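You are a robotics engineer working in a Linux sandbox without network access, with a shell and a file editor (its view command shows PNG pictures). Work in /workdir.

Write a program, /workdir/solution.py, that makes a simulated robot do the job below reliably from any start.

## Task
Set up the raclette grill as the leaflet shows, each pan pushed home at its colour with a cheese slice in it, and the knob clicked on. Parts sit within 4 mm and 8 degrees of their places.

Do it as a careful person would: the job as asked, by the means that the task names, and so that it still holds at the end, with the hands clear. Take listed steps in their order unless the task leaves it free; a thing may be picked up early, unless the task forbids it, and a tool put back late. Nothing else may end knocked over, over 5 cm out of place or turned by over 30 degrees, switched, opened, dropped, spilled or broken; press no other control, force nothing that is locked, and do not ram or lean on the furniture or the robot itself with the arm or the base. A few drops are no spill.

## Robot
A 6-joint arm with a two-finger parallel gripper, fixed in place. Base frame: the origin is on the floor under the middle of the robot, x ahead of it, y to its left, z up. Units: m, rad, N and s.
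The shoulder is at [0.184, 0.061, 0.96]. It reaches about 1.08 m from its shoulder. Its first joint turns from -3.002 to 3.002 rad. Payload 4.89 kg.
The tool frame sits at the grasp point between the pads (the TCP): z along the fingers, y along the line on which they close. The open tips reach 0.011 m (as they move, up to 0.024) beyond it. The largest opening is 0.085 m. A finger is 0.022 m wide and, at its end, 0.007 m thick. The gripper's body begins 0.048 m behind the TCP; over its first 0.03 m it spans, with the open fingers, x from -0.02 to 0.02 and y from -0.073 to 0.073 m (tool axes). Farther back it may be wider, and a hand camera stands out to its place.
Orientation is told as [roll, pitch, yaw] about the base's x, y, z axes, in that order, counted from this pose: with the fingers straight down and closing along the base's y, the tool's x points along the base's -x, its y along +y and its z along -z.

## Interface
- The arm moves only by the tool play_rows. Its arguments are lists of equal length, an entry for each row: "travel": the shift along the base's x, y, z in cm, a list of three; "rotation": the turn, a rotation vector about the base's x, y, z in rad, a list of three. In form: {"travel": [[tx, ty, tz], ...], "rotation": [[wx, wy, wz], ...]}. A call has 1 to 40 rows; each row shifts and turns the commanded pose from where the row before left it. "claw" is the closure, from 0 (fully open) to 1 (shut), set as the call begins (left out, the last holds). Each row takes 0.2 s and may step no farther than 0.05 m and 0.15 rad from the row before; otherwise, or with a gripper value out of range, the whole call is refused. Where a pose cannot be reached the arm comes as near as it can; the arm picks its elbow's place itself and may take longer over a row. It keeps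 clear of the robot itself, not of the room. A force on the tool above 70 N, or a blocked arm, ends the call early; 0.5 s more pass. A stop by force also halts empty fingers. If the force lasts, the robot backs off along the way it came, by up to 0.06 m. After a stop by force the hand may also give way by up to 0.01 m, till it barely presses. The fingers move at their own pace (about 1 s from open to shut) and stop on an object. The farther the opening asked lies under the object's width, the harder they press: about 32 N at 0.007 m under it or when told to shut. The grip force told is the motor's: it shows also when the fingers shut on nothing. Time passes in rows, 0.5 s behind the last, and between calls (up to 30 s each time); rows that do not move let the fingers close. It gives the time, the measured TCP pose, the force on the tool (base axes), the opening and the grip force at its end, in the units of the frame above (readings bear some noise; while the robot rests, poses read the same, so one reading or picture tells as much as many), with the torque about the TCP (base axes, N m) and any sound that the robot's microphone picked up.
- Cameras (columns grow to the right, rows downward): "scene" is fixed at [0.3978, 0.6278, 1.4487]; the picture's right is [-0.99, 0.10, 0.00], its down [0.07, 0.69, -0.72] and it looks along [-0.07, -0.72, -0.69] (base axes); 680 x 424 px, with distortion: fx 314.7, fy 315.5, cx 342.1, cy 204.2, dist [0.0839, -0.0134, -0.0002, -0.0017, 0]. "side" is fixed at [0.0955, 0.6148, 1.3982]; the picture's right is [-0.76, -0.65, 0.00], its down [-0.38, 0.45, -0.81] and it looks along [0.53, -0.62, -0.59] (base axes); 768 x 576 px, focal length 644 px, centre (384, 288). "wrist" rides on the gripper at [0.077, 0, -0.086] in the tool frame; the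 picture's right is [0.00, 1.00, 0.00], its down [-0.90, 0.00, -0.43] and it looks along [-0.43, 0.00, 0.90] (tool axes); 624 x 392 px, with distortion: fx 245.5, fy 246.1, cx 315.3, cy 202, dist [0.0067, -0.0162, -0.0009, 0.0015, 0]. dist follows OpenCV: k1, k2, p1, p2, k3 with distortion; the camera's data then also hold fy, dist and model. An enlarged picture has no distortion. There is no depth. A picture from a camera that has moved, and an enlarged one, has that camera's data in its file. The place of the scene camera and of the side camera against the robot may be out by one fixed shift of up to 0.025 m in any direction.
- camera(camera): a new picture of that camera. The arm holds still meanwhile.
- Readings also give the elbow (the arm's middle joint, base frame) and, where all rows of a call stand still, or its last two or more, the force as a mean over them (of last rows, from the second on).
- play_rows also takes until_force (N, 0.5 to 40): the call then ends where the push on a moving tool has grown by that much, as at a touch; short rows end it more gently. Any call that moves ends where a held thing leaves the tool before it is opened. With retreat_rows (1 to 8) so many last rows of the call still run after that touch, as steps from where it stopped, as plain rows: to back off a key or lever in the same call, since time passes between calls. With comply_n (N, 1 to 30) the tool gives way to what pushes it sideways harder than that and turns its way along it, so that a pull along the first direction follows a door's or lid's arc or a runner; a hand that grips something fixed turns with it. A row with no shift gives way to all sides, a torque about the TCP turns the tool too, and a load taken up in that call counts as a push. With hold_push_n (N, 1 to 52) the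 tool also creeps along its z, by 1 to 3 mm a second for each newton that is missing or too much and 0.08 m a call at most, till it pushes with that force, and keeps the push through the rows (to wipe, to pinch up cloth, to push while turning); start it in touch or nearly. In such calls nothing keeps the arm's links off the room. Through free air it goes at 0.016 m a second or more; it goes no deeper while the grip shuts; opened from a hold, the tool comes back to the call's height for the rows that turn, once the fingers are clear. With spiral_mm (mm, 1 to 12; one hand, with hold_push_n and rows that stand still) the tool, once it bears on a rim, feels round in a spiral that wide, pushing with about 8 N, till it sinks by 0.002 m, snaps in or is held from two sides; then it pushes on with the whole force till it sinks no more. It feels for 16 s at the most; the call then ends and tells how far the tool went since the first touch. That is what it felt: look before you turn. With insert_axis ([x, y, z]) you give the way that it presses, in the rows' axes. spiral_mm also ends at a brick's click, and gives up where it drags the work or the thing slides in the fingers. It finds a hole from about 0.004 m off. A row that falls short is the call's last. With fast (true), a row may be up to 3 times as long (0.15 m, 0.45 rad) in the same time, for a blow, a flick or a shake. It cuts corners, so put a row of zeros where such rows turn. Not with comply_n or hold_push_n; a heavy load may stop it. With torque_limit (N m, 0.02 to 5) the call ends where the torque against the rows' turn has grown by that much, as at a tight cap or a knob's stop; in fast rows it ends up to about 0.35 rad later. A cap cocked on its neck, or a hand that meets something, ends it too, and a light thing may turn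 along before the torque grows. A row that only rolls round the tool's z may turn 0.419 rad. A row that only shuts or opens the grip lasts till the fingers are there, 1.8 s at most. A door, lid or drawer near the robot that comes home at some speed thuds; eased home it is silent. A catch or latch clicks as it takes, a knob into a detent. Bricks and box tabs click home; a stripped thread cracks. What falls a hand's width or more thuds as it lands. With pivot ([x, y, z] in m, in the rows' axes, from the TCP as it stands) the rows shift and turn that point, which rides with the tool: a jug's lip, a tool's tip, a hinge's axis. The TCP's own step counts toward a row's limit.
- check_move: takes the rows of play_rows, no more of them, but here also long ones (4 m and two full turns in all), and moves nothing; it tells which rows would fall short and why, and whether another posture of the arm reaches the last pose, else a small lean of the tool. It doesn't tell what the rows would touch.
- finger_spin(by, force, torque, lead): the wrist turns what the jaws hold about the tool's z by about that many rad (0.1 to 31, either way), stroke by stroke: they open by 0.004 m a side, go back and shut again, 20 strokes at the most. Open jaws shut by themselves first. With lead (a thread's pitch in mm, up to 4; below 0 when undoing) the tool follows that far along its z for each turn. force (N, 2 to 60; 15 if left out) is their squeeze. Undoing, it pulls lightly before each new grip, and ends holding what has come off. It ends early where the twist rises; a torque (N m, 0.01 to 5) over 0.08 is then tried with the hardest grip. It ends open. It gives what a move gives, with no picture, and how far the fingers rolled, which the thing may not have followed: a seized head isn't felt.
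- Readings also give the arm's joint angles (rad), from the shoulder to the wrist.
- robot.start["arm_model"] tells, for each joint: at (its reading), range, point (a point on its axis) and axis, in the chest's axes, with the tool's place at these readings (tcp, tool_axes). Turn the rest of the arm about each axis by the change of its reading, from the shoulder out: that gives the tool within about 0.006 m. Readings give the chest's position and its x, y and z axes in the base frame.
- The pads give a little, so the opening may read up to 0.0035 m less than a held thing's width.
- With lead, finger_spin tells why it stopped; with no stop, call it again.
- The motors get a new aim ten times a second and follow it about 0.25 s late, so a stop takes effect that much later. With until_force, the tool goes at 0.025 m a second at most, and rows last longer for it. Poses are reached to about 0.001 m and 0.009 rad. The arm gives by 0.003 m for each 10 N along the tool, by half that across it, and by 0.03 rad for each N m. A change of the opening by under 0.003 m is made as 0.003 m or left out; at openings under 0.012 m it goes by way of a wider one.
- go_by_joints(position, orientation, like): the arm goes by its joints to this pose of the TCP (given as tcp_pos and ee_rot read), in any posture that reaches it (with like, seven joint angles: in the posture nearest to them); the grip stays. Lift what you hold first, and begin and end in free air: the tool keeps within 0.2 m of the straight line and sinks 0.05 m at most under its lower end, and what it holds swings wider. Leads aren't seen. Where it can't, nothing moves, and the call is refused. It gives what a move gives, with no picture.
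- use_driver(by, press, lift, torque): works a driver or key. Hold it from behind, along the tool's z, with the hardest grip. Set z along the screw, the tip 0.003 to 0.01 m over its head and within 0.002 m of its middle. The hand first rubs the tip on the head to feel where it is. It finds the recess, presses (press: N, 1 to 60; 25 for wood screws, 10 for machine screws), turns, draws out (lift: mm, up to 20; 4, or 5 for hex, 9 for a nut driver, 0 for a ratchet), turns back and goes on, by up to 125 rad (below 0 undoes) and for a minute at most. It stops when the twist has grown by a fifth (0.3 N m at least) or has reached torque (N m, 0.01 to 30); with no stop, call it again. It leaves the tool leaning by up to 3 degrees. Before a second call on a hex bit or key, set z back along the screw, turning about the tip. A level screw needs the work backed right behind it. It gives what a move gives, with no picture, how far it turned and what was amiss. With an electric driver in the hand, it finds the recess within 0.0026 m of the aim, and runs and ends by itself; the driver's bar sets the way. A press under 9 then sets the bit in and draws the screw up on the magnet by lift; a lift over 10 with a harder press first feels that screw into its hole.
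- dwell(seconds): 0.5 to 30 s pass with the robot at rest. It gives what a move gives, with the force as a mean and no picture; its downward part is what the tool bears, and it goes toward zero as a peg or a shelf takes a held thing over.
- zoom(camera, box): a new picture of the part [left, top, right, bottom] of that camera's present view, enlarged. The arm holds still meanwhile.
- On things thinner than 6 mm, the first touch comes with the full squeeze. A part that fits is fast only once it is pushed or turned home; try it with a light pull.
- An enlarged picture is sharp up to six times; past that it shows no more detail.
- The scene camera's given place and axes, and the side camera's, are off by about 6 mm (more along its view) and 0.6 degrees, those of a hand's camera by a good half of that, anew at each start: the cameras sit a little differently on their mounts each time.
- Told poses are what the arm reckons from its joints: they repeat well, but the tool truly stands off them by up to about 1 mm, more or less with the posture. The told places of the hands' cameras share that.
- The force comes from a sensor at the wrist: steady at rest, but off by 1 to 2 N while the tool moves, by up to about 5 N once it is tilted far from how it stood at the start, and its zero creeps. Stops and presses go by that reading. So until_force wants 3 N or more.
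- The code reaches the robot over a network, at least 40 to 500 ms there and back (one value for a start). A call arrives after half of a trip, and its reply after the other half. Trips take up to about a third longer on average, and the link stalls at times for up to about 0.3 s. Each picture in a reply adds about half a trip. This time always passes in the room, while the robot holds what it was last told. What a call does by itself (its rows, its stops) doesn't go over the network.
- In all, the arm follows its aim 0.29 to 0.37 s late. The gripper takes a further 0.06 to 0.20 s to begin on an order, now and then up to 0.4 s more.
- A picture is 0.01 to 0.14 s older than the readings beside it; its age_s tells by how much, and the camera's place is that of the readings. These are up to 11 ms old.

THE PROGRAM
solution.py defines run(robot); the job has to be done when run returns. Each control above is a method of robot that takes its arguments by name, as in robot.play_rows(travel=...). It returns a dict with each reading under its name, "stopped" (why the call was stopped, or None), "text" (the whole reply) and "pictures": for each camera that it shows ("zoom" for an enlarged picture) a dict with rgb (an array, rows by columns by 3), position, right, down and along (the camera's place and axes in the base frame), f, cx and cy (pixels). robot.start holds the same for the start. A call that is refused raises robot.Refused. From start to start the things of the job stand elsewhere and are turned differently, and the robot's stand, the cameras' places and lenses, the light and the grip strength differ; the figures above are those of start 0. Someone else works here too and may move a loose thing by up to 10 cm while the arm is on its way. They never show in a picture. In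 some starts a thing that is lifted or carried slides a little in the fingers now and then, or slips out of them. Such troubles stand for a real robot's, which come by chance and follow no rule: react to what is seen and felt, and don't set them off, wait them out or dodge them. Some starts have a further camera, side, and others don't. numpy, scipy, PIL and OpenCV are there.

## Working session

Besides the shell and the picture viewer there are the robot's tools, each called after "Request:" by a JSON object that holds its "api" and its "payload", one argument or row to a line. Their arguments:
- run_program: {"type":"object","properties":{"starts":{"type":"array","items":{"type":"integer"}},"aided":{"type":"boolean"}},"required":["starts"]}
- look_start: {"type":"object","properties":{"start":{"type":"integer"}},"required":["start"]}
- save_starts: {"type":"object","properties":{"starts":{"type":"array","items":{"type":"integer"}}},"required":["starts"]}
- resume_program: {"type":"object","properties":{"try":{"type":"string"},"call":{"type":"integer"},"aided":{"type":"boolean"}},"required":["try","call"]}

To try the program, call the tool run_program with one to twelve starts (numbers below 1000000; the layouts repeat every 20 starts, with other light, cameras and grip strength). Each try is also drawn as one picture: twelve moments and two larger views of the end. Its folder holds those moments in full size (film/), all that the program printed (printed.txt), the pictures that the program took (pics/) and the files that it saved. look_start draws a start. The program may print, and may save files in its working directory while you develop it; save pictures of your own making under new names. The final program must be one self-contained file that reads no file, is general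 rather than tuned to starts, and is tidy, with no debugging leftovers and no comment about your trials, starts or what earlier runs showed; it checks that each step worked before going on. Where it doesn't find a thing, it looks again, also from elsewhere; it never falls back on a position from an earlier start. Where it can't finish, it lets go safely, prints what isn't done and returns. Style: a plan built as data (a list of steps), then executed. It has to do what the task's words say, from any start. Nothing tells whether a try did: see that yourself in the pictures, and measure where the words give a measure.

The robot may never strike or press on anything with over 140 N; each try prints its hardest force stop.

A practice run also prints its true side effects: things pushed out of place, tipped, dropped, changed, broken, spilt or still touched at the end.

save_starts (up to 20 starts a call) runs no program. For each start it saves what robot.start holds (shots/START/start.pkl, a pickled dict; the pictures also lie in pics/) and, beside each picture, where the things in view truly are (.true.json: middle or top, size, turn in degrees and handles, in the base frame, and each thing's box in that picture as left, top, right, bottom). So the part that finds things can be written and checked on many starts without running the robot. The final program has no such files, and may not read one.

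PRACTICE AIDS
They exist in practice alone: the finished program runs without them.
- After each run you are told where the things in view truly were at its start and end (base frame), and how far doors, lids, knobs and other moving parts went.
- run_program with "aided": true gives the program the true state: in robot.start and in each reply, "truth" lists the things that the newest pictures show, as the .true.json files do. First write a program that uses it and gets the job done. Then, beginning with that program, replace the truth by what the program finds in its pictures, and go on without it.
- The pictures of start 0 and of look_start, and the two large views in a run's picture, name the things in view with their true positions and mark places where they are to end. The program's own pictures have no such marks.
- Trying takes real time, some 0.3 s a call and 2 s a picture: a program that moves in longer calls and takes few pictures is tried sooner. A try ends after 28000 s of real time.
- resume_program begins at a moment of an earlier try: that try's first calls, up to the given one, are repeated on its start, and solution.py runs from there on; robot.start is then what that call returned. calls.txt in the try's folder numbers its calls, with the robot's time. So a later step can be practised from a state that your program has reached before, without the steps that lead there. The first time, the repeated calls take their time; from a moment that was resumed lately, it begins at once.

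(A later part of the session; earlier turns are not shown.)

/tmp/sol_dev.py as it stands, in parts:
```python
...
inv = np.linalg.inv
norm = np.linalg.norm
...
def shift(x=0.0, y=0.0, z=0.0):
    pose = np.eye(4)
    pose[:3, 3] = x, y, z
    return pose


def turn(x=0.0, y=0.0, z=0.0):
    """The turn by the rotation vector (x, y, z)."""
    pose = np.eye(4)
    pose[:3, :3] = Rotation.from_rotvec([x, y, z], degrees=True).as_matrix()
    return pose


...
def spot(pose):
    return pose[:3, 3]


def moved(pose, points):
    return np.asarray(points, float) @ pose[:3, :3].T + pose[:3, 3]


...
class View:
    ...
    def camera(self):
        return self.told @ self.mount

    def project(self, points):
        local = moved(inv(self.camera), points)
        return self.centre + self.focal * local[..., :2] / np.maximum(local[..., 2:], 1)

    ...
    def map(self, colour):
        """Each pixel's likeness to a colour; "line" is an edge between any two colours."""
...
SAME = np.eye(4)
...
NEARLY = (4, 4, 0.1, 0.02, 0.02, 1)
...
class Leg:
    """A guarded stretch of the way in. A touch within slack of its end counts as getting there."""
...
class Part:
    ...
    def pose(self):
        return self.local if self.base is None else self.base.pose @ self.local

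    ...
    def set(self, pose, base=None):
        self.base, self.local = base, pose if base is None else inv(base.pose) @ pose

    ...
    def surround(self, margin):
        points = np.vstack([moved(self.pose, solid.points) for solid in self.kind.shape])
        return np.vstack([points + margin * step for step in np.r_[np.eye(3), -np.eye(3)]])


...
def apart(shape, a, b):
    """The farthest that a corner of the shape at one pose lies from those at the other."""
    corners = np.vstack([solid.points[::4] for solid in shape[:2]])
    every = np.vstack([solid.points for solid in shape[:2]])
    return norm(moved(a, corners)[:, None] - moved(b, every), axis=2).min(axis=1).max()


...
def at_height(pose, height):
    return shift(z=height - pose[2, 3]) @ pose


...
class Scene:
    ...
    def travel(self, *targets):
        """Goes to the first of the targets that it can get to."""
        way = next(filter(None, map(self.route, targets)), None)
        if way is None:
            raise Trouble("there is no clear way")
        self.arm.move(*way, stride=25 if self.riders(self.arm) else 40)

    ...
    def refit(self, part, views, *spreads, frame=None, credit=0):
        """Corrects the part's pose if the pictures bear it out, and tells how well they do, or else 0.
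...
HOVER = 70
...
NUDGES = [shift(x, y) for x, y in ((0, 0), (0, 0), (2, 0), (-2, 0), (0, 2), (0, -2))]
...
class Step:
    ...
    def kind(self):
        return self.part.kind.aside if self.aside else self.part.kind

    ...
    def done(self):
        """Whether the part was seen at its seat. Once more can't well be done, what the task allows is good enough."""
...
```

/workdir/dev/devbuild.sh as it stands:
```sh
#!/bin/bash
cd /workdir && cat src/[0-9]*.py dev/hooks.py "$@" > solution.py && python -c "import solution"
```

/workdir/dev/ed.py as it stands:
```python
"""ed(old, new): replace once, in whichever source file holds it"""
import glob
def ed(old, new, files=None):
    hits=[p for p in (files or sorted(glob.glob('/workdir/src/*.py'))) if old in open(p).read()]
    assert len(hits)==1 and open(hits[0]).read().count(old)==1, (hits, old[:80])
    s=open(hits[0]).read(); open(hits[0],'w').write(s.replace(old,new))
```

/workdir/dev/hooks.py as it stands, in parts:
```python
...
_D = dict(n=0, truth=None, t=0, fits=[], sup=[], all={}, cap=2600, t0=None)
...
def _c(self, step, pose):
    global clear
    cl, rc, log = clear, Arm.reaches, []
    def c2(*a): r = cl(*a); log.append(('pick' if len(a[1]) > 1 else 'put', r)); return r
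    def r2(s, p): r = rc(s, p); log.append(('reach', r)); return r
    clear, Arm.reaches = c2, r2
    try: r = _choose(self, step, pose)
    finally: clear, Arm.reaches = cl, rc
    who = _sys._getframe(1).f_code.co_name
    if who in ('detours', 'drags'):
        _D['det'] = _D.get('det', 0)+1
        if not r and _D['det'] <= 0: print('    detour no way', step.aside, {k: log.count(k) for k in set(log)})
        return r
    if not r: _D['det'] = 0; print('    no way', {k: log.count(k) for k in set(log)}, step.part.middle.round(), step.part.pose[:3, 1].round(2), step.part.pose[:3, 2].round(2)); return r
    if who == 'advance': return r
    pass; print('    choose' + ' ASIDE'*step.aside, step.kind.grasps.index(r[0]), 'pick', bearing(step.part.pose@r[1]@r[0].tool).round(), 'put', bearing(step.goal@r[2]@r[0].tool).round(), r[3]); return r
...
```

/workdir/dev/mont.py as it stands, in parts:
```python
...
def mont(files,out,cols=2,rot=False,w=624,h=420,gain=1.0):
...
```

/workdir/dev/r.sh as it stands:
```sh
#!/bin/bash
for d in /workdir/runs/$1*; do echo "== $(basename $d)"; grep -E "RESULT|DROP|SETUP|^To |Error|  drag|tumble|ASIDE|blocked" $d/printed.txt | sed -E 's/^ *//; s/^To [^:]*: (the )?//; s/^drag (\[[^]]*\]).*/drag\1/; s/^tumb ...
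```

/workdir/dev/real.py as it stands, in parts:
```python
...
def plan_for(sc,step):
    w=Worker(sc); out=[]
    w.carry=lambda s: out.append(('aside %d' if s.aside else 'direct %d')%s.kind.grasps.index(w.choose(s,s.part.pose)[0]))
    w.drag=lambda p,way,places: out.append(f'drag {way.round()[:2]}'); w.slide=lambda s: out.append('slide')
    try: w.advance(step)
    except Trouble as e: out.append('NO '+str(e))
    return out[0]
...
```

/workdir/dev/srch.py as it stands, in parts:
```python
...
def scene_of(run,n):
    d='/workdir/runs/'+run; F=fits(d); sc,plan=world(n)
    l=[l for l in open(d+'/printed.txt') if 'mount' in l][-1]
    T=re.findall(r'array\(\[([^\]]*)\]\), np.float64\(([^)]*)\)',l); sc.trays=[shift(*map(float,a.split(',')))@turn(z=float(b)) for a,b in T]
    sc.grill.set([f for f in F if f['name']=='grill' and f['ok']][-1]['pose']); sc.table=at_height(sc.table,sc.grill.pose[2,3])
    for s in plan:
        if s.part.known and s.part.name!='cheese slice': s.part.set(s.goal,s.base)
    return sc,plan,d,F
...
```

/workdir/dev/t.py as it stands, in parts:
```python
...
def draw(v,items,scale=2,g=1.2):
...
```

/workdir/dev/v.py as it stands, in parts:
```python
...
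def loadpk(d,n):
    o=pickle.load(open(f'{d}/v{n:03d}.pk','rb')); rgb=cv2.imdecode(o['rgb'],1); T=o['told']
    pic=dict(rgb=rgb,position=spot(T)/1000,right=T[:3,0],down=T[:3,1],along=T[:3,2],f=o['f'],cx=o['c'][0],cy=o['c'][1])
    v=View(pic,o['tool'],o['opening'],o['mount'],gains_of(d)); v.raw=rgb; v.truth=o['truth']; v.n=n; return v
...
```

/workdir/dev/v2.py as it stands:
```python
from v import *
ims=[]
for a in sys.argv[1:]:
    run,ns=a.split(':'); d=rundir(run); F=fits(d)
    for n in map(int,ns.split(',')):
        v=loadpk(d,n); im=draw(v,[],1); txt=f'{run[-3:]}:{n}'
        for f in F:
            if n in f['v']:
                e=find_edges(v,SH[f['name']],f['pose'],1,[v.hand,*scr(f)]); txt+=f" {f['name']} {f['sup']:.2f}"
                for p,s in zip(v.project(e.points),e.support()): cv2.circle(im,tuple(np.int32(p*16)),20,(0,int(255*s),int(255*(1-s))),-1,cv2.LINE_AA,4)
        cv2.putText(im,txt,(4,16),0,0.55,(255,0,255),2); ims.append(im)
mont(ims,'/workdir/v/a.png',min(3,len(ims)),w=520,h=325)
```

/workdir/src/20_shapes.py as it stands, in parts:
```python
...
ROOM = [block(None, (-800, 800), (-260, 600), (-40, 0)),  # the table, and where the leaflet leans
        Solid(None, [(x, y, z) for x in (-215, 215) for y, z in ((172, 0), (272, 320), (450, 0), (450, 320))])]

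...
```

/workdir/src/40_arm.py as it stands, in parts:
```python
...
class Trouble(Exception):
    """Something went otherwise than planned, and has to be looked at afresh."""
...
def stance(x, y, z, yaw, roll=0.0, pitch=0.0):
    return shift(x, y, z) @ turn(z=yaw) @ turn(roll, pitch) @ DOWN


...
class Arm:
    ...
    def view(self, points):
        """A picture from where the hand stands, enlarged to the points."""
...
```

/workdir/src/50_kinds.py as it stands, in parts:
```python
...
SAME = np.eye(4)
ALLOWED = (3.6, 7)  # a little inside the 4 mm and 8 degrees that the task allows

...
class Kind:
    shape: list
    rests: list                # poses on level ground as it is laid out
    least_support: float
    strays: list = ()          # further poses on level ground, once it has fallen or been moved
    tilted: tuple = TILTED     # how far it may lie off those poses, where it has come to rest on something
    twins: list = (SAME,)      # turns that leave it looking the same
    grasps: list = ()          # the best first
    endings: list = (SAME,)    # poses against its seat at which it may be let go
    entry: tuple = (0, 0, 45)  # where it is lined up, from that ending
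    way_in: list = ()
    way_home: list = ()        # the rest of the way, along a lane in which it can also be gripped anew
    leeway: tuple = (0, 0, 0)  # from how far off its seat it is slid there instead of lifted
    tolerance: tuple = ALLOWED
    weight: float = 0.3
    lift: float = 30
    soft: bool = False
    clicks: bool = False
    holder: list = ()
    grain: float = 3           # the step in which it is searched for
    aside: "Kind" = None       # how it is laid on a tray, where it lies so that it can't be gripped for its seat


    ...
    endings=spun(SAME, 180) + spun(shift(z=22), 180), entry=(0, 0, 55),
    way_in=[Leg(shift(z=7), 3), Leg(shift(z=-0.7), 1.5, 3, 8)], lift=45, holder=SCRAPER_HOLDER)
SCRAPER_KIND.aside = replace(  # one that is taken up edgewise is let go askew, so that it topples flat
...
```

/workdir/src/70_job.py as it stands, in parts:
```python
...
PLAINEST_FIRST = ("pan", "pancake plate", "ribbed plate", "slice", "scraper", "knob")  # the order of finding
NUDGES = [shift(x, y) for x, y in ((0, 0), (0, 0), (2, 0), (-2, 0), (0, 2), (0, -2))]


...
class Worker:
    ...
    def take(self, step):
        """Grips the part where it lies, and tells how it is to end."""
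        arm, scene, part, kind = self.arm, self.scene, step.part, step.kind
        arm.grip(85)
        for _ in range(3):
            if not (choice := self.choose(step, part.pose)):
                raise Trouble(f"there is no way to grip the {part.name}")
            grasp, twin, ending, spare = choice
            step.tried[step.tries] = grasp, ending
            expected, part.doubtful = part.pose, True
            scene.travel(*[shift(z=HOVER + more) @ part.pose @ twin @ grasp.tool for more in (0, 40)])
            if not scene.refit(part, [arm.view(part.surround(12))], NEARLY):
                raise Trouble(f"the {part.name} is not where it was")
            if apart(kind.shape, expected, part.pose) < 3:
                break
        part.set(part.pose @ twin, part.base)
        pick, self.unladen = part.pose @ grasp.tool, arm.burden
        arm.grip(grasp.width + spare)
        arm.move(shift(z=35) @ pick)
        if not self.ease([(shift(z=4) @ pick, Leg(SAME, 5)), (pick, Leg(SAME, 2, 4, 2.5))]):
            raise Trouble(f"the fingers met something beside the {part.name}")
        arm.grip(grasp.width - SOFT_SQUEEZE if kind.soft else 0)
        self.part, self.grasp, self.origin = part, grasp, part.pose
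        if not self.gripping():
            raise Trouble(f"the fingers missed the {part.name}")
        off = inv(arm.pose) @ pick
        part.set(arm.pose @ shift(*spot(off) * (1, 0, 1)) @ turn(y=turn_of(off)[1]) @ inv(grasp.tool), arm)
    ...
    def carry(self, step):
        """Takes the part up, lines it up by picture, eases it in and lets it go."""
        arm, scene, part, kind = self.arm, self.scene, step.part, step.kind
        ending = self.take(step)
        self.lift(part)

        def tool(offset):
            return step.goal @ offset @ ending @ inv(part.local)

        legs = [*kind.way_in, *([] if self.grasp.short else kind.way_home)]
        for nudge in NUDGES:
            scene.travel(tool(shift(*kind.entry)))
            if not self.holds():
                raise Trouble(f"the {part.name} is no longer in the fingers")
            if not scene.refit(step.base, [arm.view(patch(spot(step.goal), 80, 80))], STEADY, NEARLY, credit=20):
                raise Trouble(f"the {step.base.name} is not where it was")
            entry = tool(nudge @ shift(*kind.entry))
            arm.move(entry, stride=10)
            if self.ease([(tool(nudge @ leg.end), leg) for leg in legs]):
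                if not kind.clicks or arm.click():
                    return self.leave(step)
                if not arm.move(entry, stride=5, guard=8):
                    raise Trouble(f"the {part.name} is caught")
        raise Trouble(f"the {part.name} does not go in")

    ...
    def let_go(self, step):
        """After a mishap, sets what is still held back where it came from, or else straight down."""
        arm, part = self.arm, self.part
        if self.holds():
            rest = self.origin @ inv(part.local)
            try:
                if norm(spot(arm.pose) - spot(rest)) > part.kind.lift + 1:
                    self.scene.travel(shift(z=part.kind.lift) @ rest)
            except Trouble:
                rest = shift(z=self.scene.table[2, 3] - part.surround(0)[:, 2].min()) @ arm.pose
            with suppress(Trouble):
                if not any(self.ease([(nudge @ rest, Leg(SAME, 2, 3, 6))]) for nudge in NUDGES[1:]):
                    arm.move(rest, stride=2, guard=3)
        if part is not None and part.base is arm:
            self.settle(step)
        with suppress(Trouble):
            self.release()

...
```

```bash
cd /workdir; p(){ awk "/DROP $2 /,/RESULT $2 /" runs/032_start$1/printed.txt | grep -v "fit study grill\|UNDONE\|weight\|^\[" | sed 's/^ *//; s/  */ /g' | cut -c1-${4:-150} | head -$3; echo; }; p 163 0 6; p 155 2 22; p 156 3 26; p 162 3 22; p 162 7 12
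```

```text
DROP 0 at [ 5. 46. 101.] v 80
candidates scraper v[81, 82] [(0.81, [666.0, 33.0, 744.0], 90), (0.76, [658.0, 32.0, 753.0], 94), (0.76, [658.0, 31.0, 753.0], 94)] truth []
fit study scraper v[83, 84] sup 0.65->0.66#1 d [ 0.3 0. -0.1] [0. 0. 0.] 
no way {('pick', False): 96} [658. 89. 744.] [ 0. -0. 1.] [-0.2 1. 0. ]
no way {('pick', False): 80} [658. 89. 744.] [ 0. -0. 1.] [-0.2 1. 0. ]
no way {('pick', False): 80} [658. 89. 744.] [ 0. -0. 1.] [-0.2 1. 0. ]

DROP 2 at [170. 42. 101.] v 86
candidates scraper v[87, 88] [(0.75, [620.0, -36.0, 743.0], 90), (0.43, [618.0, -45.0, 753.0], 94), (0.28, [522.0, -22.0, 740.0], 15)] truth []
fit study scraper v[89, 90] sup 0.57->0.63#14 d [-0.1 -0.1 -0.4] [0.2 1.3 0.1] 
no way {('pick', False): 48} [564. -30. 743.] [ 0. -0. 1.] [-1. 0.1 0. ]
no way {('pick', False): 40} [564. -30. 743.] [ 0. -0. 1.] [-1. 0.1 0. ]
no way {('pick', False): 40} [564. -30. 743.] [ 0. -0. 1.] [-1. 0.1 0. ]
no way {} [564. -30. 743.] [ 0. -0. 1.] [-1. 0.1 0. ]
no way {('pick', False): 40} [564. -30. 743.] [ 0. -0. 1.] [-1. 0.1 0. ]
no way {('pick', False): 40} [564. -30. 743.] [ 0. -0. 1.] [-1. 0.1 0. ]
no way {('pick', False): 40} [564. -30. 743.] [ 0. -0. 1.] [-1. 0.1 0. ]
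drag [-40. -0. 0.] [1.2, 1.2, 1.0, 1.2, 1.4, 1.0, 3.6]
FAIL study scraper v[91, 92] sup 0.08(max 0.37) d [0. 0. 0.] [-0. -0. 0.] 
fit study scraper v[93, 94] sup 0.10->0.40#9 d [19. 2.3 0.1] [ 0. -0. -1.] 
choose 5 pick [486. -21. 767. -7. 0. -39.] put [561. 332. 915. 90. -0. 50.] 16
fit take scraper v[95] sup 0.35->0.64#4 d [15.4 -2. 0. ] [ 0. 0. -0.3] 
no way {('pick', False): 48} [558. -30. 743.] [ 0. -0. 1.] [-1. 0.1 0. ]
To stand scraper 3 in its slot: there is no way to grip the scraper.
fit study scraper v[98, 99] sup 0.64->0.65#5 d [0. 0.2 0. ] [ 0. -0. 0.3] 
no way {('pick', False): 48} [558. -29. 743.] [ 0. -0. 1.] [-1. 0.1 0. ]
no way {('pick', False): 40} [558. -29. 743.] [ 0. -0. 1.] [-1. 0.1 0. ]
no way {('pick', False): 40} [558. -29. 743.] [ 0. -0. 1.] [-1. 0.1 0. ]
no way {} [558. -29. 743.] [ 0. -0. 1.] [-1. 0.1 0. ]

DROP 3 at [281. -19. 52.] v 112
candidates scraper v[113, 114] [(0.62, [696.0, -341.0, 759.0], 94), (0.46, [704.0, -330.0, 759.0], 94), (0.4, [689.0, -369.0, 746.0], 40)] truth []
fit study scraper v[115, 116] sup 0.59->0.59#1 d [-1.1 0.6 0. ] [-0. -0. -1.2] 
choose 14 pick [ 632. -439. 771. -123. 0. 49.] put [699. 198. 895. -3. -0. -45.] 16
fit take scraper v[117] sup 0.26->0.58#1 d [-1.6 1.5 0. ] [-0. -0. -2.6] 
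choose 14 pick [ 628. -436. 771. -126. 0. 49.] put [699. 198. 895. -3. -0. -45.] 7
fit take scraper v[118] sup 0.70->0.71#1 d [0.3 0. 0. ] [-0. 0. -0.4] 
fit carry grill v[119] sup 0.55->0.55#1 d [0.1 0. 0. ] [ 0. 0. -0.] 
move 3/4N TOUCH short [ 0.4 0. 32.1] F [-0.4, 0.1, 1.0] op 6.7 g 25.3
FAIL carry grill v[120] sup 0.48(max 0.48) d [0. 0. 0.] [-0. -0. 0.] 
To stand scraper 2 in its slot: the grill is not where it was.
fit study scraper v[123, 124] sup 0.34->0.58#1 d [ 1.4 -0.6 -0. ] [-0. 0. 3.2] 
choose 14 pick [ 632. -438. 771. -123. 0. 49.] put [699. 198. 895. -3. -0. -45.] 16
fit take scraper v[125] sup 0.27->0.63#1 d [-1.1 2.5 0. ] [-0. -0. -2.4] 
no way {('pick', False): 32} [ 664. -385. 756.] [-0.8 0.6 -0. ] [-0.6 -0.8 -0.1]
To stand scraper 2 in its slot: there is no way to grip the scraper.
fit study scraper v[128, 129] sup 0.36->0.60#13 d [ 1.1 -1.2 1.8] [-1.6 -0.4 2.2] 
choose 14 pick [ 632. -436. 774. -123. 1. 48.] put [699. 198. 895. -3. -0. -45.] 7
fit take scraper v[130] sup 0.37->0.71#1 d [-0.6 1.3 0. ] [-0. -0. -2.3] 
no way {('pick', False): 32} [ 664. -385. 758.] [-0.8 0.6 -0. ] [-0.6 -0.8 -0.1]
To stand scraper 2 in its slot: there is no way to grip the scraper.
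fit study scraper v[133, 134] sup 0.56->0.63#1 d [ 0.7 -1.2 0. ] [-0. 0. 2.1] 
choose 14 pick [ 632. -436. 774. -123. 1. 48.] put [699. 198. 917. -3. -0. -45.] 7
fit take scraper v[135] sup 0.44->0.69#1 d [-0. 1.9 0. ] [-0. -0. -2.1] 
no way {('pick', False): 32} [ 665. -384. 758.] [-0.8 0.6 -0. ] [-0.6 -0.8 -0.1]
To stand scraper 2 in its slot: there is no way to grip the scraper.

DROP 3 at [-18. -32. 101.] v 124
candidates scraper v[125, 126] [(0.87, [415.0, 138.0, 744.0], 90), (0.87, [415.0, 138.0, 744.0], 90), (0.51, [407.0, 143.0, 787.0], 115)] truth []
fit study scraper v[127, 128] sup 0.75 d [-0.2 0.2 0. ] [ 0. 0. -0.2] 
choose 2 pick [325. 211. 765. 141. -0. 45.] put [465. 280. 917. 91. 0. -45.] 16
fit take scraper v[129] sup 0.76 d [ 0.1 -0.4 -0. ] [0. 0. 0.5] 
fit carry grill v[130] sup 0.86 d [-0.1 0.3 0. ] [ 0. -0. 0.] 
move 3/4N TOUCH short [ 0.3 0.4 10.1] F [1.4, 2.5, 1.8] op 11.9 g 32.4
fit carry grill v[131] sup 0.86 d [-0.1 0.1 0. ] [ 0. -0. 0.] 
move 3/4N TOUCH short [ 0.3 -0.8 10. ] F [1.6, 3.1, 2.1] op 11.9 g 33.0
fit carry grill v[132] sup 0.87 d [-0.1 -0. 0. ] [ 0. -0. 0.] 
move 3/4N TOUCH short [-0. 0.3 10.3] F [1.8, 2.9, 1.5] op 11.9 g 33.2
fit carry grill v[133] sup 0.86 d [ 0. -0.1 0. ] [ 0. -0. -0.] 
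move 3/4N TOUCH short [ 0.1 0.1 10.1] F [1.8, 2.7, 1.8] op 11.9 g 32.4
fit carry grill v[134] sup 0.86 d [-0. 0.1 0. ] [ 0. -0. 0.] 
move 3/4N TOUCH short [-0.3 0.3 10.1] F [1.8, 2.9, 1.4] op 11.9 g 33.3
fit carry grill v[135] sup 0.86 d [-0. 0.1 0. ] [ 0. -0. -0.] 
move 3/4N TOUCH short [-0.1 -0.5 10.1] F [1.9, 2.9, 2.0] op 11.9 g 32.5
To stand scraper 3 in its slot: the scraper does not go in.
fit study scraper v[138, 139] sup 0.74 d [ 0. 0.4 -0. ] [ 0. 0. -0.9] 
choose 2 pick [326. 211. 765. 140. 0. 45.] put [464. 323. 917. -89. -0. -45.] 16
fit take scraper v[140] sup 0.77 d [-0.2 -0.6 0. ] [0. 0. 0.5] 
fit carry grill v[141] sup 0.88 d [ 0.1 -0.7 0. ] [ 0. -0. 0.] 

DROP 7 at [372. 13. 52.] v 210
candidates scraper v[211, 212] [(0.85, [483.0, -323.0, 743.0], 90), (0.31, [503.0, -345.0, 740.0], 15), (0.29, [486.0, -327.0, 740.0], 15)] truth []
fit study scraper v[213, 214] sup 0.80 d [ 0.3 0.2 -0. ] [-0. -0. 0.2] 
choose 2 pick [ 550. -418. 765. -55. -0. 45.] put [491. 323. 917. -89. -0. -45.] 16
fit take scraper v[215] sup 0.79 d [-0. -0.2 -0. ] [-0. -0. -0.1] 
fit carry grill v[216] sup 0.87 d [ 0.2 -0.7 0. ] [ 0. 0. -0.1] 
move 3/4N TOUCH short [ 0.2 -0.8 10.1] F [-3.0, -0.8, -0.4] op 11.9 g 33.2
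fit carry grill v[217] sup 0.88 d [-0.1 -0.2 0. ] [ 0. 0. -0.] 
move 3/4N TOUCH short [-0.4 -0.2 10.1] F [-2.6, -0.3, 0.1] op 11.9 g 32.6
fit carry grill v[218] sup 0.87 d [ 0. -0. 0.] [ 0. 0. -0.] 
move 3/4N TOUCH short [-0.6 -0.3 9.9] F [-2.8, -0.7, 0.3] op 11.9 g 32.7
fit carry grill v[219] sup 0.85 d [-0.1 0. 0. ] [0. 0. 0.] 
```

```bash
cd /workdir/dev; export OMP_NUM_THREADS=1; cat > leaf.py <<'E'
from srch import *
ims=[]
for run,n,ns in (('032_start163',3,(1,81,82)),('032_start156',16,(1,)),('032_start162',2,(1,)),('032_start155',15,(1,))):
    sc,plan,d,F=scene_of(run,n); sc.table[:2,3]=np.mean(sc.trays,0)[:2,3]; print(run,spot(sc.table),spot(sc.grill.pose))
    for i in ns:
        v=loadpk(d,i); im=draw(v,[],1)
        for y,z,c in ((172,0,(0,0,255)),(200,0,(0,255,0)),(172+50,160,(0,0,255)),(172+31,100,(255,0,255))):
            p=np.int32(v.project(moved(sc.table,[(x,y,z) for x in np.linspace(-215,215,30)])))
            for q in p: cv2.circle(im,tuple(q),1,c,-1)
        ims.append(im)
mont(ims,'/workdir/v/a.png',3,w=520,h=325)
E
python leaf.py
```

```text
032_start163 [497.5   37.5  739.64] [503.15  39.37 739.64]
032_start156 [699.    38.   739.58] [697.8   42.55 739.58]
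032_start162 [498.5 138.5 739.8] [480.75 146.74 739.8 ]
032_start155 [598.   139.5  739.61] [575.5  153.66 739.61]
```

View /workdir/v/a.png

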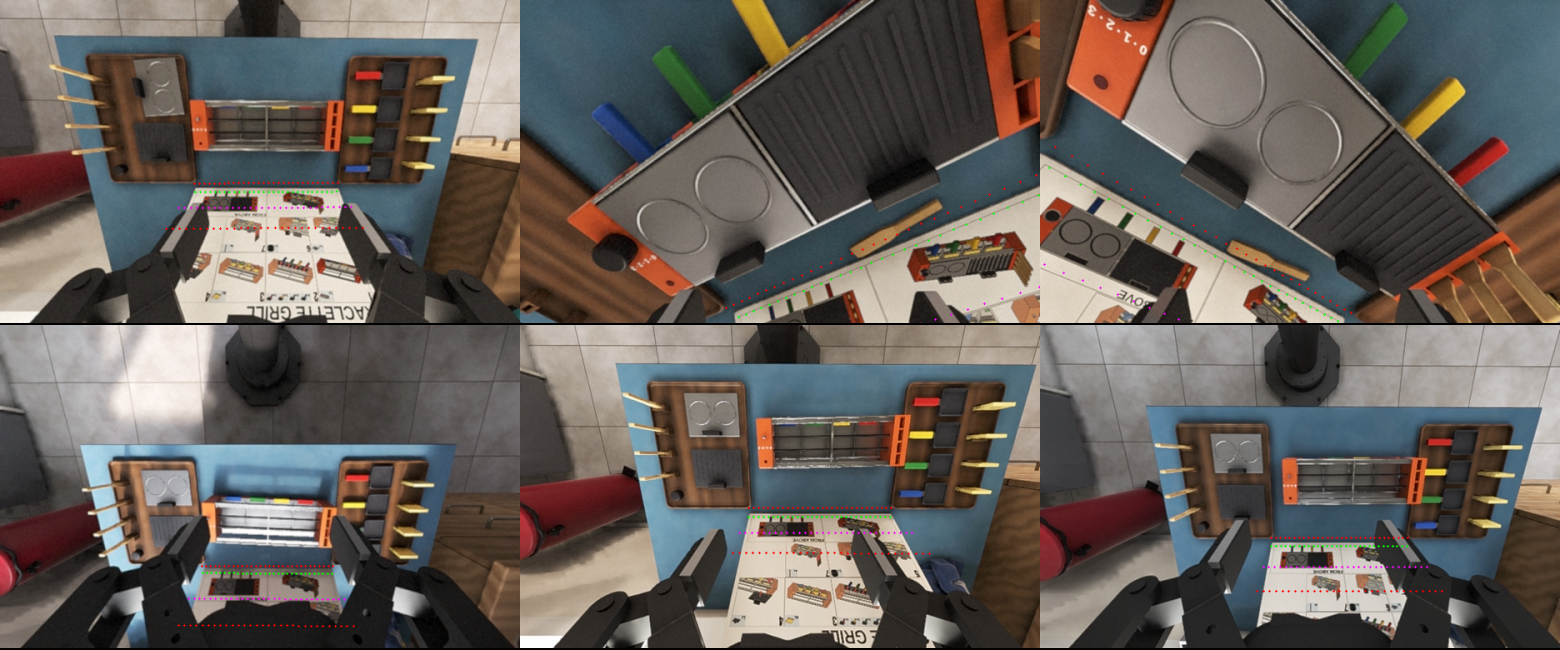

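```bash
cd /workdir/dev; export OMP_NUM_THREADS=1; cat > leaf2.py <<'E'
from v import *
import re
sift=cv2.SIFT_create(3000); done={}
for d in sorted(glob.glob('/workdir/runs/03*')+glob.glob('/workdir/runs/02[5-9]*'),reverse=True):
    n=int(d.split('start')[1])%20
    if n in done: continue
    try:
        l=[l for l in open(d+'/printed.txt') if 'mount' in l][0]
        T=re.findall(r'array\(\[([^\]]*)\]\), np.float64\(([^)]*)\)',l); tr=np.mean([list(map(float,a.split(','))) for a,b in T],0); tab=shift(tr[0],tr[1],740)@turn(z=-90)
        V=[loadpk(d,i) for i in (1,2,3,4,11)]
    except Exception as e: continue
    for v in V: v.mount=V[-1].mount
    K=[sift.detectAndCompute(cv2.cvtColor(cv2.resize(v.raw,None,fx=2,fy=2),cv2.COLOR_RGB2GRAY),None) for v in V]; P=[]
    for a,b in itertools.combinations(range(5),2):
        if norm(spot(V[a].camera)-spot(V[b].camera))<60: continue
        for m,m2 in cv2.BFMatcher().knnMatch(K[a][1],K[b][1],k=2):
            if m.distance<.75*m2.distance:
                R=[(spot(v.camera),v.camera[:3,:3]@np.r_[((np.array(k.pt)+.5)/2-.5-v.centre)/v.focal,1]) for v,k in ((V[a],K[a][0][m.queryIdx]),(V[b],K[b][0][m.trainIdx]))]
                t=np.linalg.lstsq(np.c_[R[0][1],-R[1][1]],R[1][0]-R[0][0],rcond=None)[0]; p,q=R[0][0]+t[0]*R[0][1],R[1][0]+t[1]*R[1][1]
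                if norm(p-q)<2: P.append(moved(inv(tab),(p+q)/2))
    P=np.array(P); P=P[(abs(P[:,0])<200)&(P[:,1]>175)&(P[:,1]<500)&(P[:,2]>-5)]
    if len(P)<12: continue
    rng=np.random.default_rng(0); best=max((abs(np.c_[np.ones(len(P)),P[:,[0,2]]]@np.linalg.lstsq(np.c_[np.ones(3),s[:,[0,2]]],s[:,1],rcond=None)[0]-P[:,1])<4 for s in (P[rng.choice(len(P),3,False)] for _ in range(300))),key=sum)
    c=np.linalg.lstsq(np.c_[np.ones(sum(best)),P[best][:,[0,2]]],P[best,1],rcond=None)[0]; done[n]=1
    print(n,len(P),sum(best),'foot %.0f skew %.3f slope %.2f'%tuple(c),P[best].min(0).round(),P[best].max(0).round())
E
timeout 500 python leaf2.py | sort -n
```

```text
0 146 103 foot 182 skew -0.004 slope 0.56 [-195.  186.    7.] [108. 283. 175.]
1 169 152 foot 180 skew -0.011 slope 0.57 [-139.  186.   10.] [130. 263. 150.]
2 222 187 foot 180 skew -0.006 slope 0.57 [-153.  186.    8.] [172. 299. 205.]
3 335 259 foot 180 skew -0.003 slope 0.56 [-174.  187.   11.] [136. 309. 230.]
4 122 94 foot 179 skew -0.030 slope 0.57 [-144.  183.   11.] [137. 255. 125.]
5 96 61 foot 183 skew 0.009 slope 0.55 [-140.  190.   14.] [145. 268. 161.]
6 181 108 foot 180 skew -0.011 slope 0.57 [-165.  188.   11.] [106. 258. 136.]
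7 178 134 foot 183 skew -0.013 slope 0.56 [-169.  186.    8.] [185. 301. 208.]
8 204 180 foot 180 skew -0.005 slope 0.58 [-154.  183.   11.] [182. 291. 191.]
9 409 305 foot 180 skew 0.000 slope 0.57 [-160.  185.    6.] [199. 297. 198.]
10 90 63 foot 184 skew 0.014 slope 0.54 [-156.  188.    5.] [119. 251. 125.]
11 260 166 foot 185 skew -0.008 slope 0.56 [-175.  188.    6.] [198. 277. 167.]
12 424 319 foot 179 skew -0.004 slope 0.59 [-160.  183.    7.] [162. 301. 206.]
13 216 176 foot 181 skew -0.001 slope 0.57 [-175.  188.   13.] [144. 282. 179.]
14 110 81 foot 188 skew -0.020 slope 0.53 [-147.  192.   10.] [118. 261. 138.]
15 194 165 foot 180 skew -0.008 slope 0.57 [-174.  188.   11.] [123. 280. 173.]
16 69 38 foot 183 skew -0.027 slope 0.54 [-198.  186.    8.] [146. 247. 114.]
17 355 245 foot 182 skew -0.002 slope 0.53 [-193.  184.    9.] [139. 275. 169.]
18 130 97 foot 179 skew -0.030 slope 0.56 [-150.  186.   12.] [162. 273. 168.]
19 241 206 foot 181 skew -0.015 slope 0.56 [-156.  185.    7.] [134. 275. 166.]
```

```bash
cd /workdir/dev; export OMP_NUM_THREADS=1; python - <<'E'
from ed import ed
ed('((172, 0), (272, 320), (450, 0), (450, 320))','((176, 0), (346, 320), (450, 0), (450, 320))')
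ed('''            expected, part.doubtful = part.pose, True
            scene.travel(*[shift(z=HOVER + more) @ part.pose @ twin @ grasp.tool for more in (0, 40)])
            if not scene.refit(part, [arm.view(part.surround(12))], NEARLY):
                raise Trouble(f"the {part.name} is not where it was")
            if apart(kind.shape, expected, part.pose) < 3:
                break
        part.set(part.pose @ twin, part.base)
''','''            expected, part.doubtful = part.pose, True
            scene.travel(*[shift(z=HOVER + more) @ part.pose @ twin @ grasp.tool for more in (0, 40)])
            if not scene.refit(part, [arm.view(part.surround(12))], NEARLY):
                raise Trouble(f"the {part.name} is not where it was")
            if apart(kind.shape, expected, part.pose) < 3:
                break
            part.doubtful = False
        part.set(part.pose @ twin, part.base)
        part.doubtful = True
''')
ed('''        for nudge in NUDGES:
''','''        for nudge in [SAME, SAME, *kind.nudges]:
''')
ed('''for nudge in NUDGES[1:]):''','''for nudge in [SAME, *NUDGES]):''')
ed('''NUDGES = [shift(x, y) for x, y in ((0, 0), (0, 0), (2, 0), (-2, 0), (0, 2), (0, -2))]
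''','')
ed('''ALLOWED = (3.6, 7)''','''NUDGES = tuple(shift(x, y) for x, y in ((2, 0), (-2, 0), (0, 2), (0, -2)))
ALLOWED = (3.6, 7)''')
ed('''    way_in: list = ()
''','''    nudges: list = NUDGES      # where it is tried next, if it does not go in
    way_in: list = ()
''')
ed('''    way_in=[Leg(shift(z=7), 3), Leg(shift(z=-0.7), 1.5, 3, 8)], lift=45''','''    nudges=[shift(side * x, side * y) for x, y in ((0, 6), (3, 0), (0, 12)) for side in (1, -1)],
    way_in=[Leg(shift(z=7), 3), Leg(shift(z=-0.7), 1.5, 3, 8)], lift=45''')
ed("if not r: _D['det'] = 0; print(","if not r and step.aside and who == 'advance': return r\n    if not r: _D['det'] = 0; print(",['/workdir/dev/hooks.py'])
ed("sc.table=at_height(sc.table,sc.grill.pose[2,3])","sc.table=at_height(sc.table,sc.grill.pose[2,3]); sc.table[:2,3]=np.mean(sc.trays,0)[:2,3]",['/workdir/dev/srch.py'])
E
cat > one.py <<'E'
from real import *
for a in sys.argv[1:]:
    run,v=a.split(':'); sc,plan,d,F=scene_of(run,int(run.split('start')[1])%20); step=plan[-2]
    f=[f for f in F if int(v) in f['v'] and f['name']=='scraper'][-1]; step.part.set(f['pose']); sc.arm.pose=stance(*step.part.middle+(0,0,200),0); t=time.process_time()
    print(a,moved(inv(sc.table),step.part.middle).round(),plan_for(sc,step),f'{time.process_time()-t:.0f}s')
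E
python one.py 032_start163:83 032_start155:89 032_start156:125; cd ..; grep -B8 -A7 "fingers missed\|fingers met" runs/032_start16[23]/printed.txt | cut -d/ -f3- | cut -c12-170
```

```text
032_start163:83 [-51. 160.   4.] drag [-14.  14.] 4s
032_start155:89 [169. -34.   3.] drag [-20.  -0.] 4s
032_start156:125 [423. -35.  16.] drag [ -1. -20.] 4s
-    move 1/4N free short [-0.9  0.6  0.2] F [0.7, 0.2, -2.3] op 16.0 g 33.2
-    fit study grill v[32, 33] sup 0.82 d [0.1 0.2 0. ] [ 0.  0. -0.] 
-    fit study yellow v[32, 33] sup 0.67 d [-0.9  1.1  0. ] [ 0.   0.  -0.1] 
-    DONE [-1.1 -0.9  0. ] [-0.   0.  -0.1]
-[346s] push the red pan home try 1
-    fit study grill v[34, 35] sup 0.80 d [-0.1 -0.2 -0. ] [0. 0. 0.] 
-    choose 0 pick [380. 376. 775.  90.  -0.  14.] put [395. 248. 789.   1.   0.  14.] 16
-    fit take red v[36] sup 0.88 d [-0.2 -0.   0. ] [-0.  -0.   0.1] 
:To push the red pan home: the fingers missed the red pan.
-    UNDONE [-176.9  -60.8  -14. ] [-0.  -0.  88.8]
-[380s] push the red pan home try 2
-    fit study grill v[37, 38] sup 0.80 d [-0.   0.2 -0. ] [-0.  0. -0.] 
-    FAIL study red v[39, 40] sup 0.02(max 0.04) d [0. 0. 0.] [ 0. -0.  0.] 
-    FAIL study red v[41, 42] sup 0.02(max 0.05) d [0. 0. 0.] [ 0. -0.  0.] 
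-[454s] mount [ 1.8 -3.6  3.7] [ 0.1 -0.   0.1] grill [481.2 146.9 739.8] -88.9 trays [(array([499., 460., 740.]), np.float64(-0.1)), (array([ 498., -183.,  74
-  stock red pan [0.87, 0] [434. 446. 755.] 1 

-    fit study grill v[20, 21] sup 0.86 d [ 0.1  0.2 -0. ] [-0.  0. -0.] 
-    fit study blue v[20, 21] sup 0.69->0.69#10 d [ 0.9 -0.5 -0. ] [-0.3  0.   0.1] 
-    DONE [ 0.5  0.9 -0. ] [-0.  -0.3  0.1]
-[211s] push the green pan home try 1
-    fit study grill v[22, 23] sup 0.77 d [-0.1 -0.1 -0. ] [0. 0. 0.] 
-    choose 0 pick [538. 275. 775.  90.  -0.  14.] put [418.   5. 789.  -0.   0.  14.] 16
-    fit take green v[24] sup 0.80 d [-0.5 -0.2  0. ] [-0.   0.   0.4] 
-    move 2/4N TOUCH short [ 0.  -0.3  4.3] F [0.1, 0.5, 0.1] op 31.9 g 0.3
:To push the green pan home: the fingers met something beside the green pan.
-    UNDONE [-319.1   69.7  -14. ] [-0.  -0.  90.1]
-[250s] push the green pan home try 2
-    fit study grill v[25, 26] sup 0.77 d [-0.  -0.1 -0. ] [0. 0. 0.] 
-    FAIL study green v[27, 28] sup 0.04(max 0.18) d [0. 0. 0.] [ 0. -0.  0.] 
-    FAIL study green v[29, 30] sup 0.05(max 0.17) d [0. 0. 0.] [ 0. -0.  0.] 
-[333s] mount [-1.7 -2.2  8. ] [-0.   0.  -0.4] grill [502.7  39.1 740. ] -90.1 trays [(array([498., 358., 740.]), np.float64(-0.1)), (array([ 497., -283.,  74
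-  stock green pan [0.84, 0] [569. 319. 755.] 2 
```

```bash
cd /workdir; cat dev/x9.py | cut -c1-260; dev/devbuild.sh
```

```text
# experiment: forced drops of two slices, two pans, one plate and the knob; no scrapers
_D['cap'] = 4000
_X = dict(rng=None, seen={})
_mp = make_plan
def make_plan(*a):
    return _mp(*a)
_travel = Scene.travel
def _tr(self, *targets):
    load = [p for p in self.parts if p.base is self.arm]
    if _X['rng'] is None:
        _X['rng'] = r = np.random.default_rng(int(self.arm.lens['rgb'].sum())); _X['at'] = dict(slice=r.permutation(4)[:2], pan=r.permutation(4)[:2], plate=[r.integers(2)], knob=[0], scraper=[])
    if load and _sys._getframe(1).f_code.co_name == 'carry':
        k = load[0].name.split()[-1]; L = _X['seen'].setdefault(k, [])
        if load[0] not in L:
            L.append(load[0])
            if len(L)-1 in _X['at'][k]:
                way = next(filter(None, map(self.route, targets))); st = path([self.arm.pose]+way, 25, 6); n = _X['rng'].integers(1, len(st))
                self.arm.read(self.arm.robot.play_rows(**rows(([self.arm.pose]+st[:n])[:41]))); op = self.arm.opening
                self.arm.grip(op+10); self.arm.grip(op if k == 'slice' else 0)
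                print('    DROP', load[0].name, n, '/', len(st), load[0].middle.round())
                if not self.arm.still_holds(): raise Trouble('it slipped out of the fingers')
    return _travel(self, *targets)
Scene.travel = _tr
_co = Worker.carry_out
def _carry_out(self, plan, tries): return _co(self, plan[:11], tries)
Worker.carry_out = _carry_out
```

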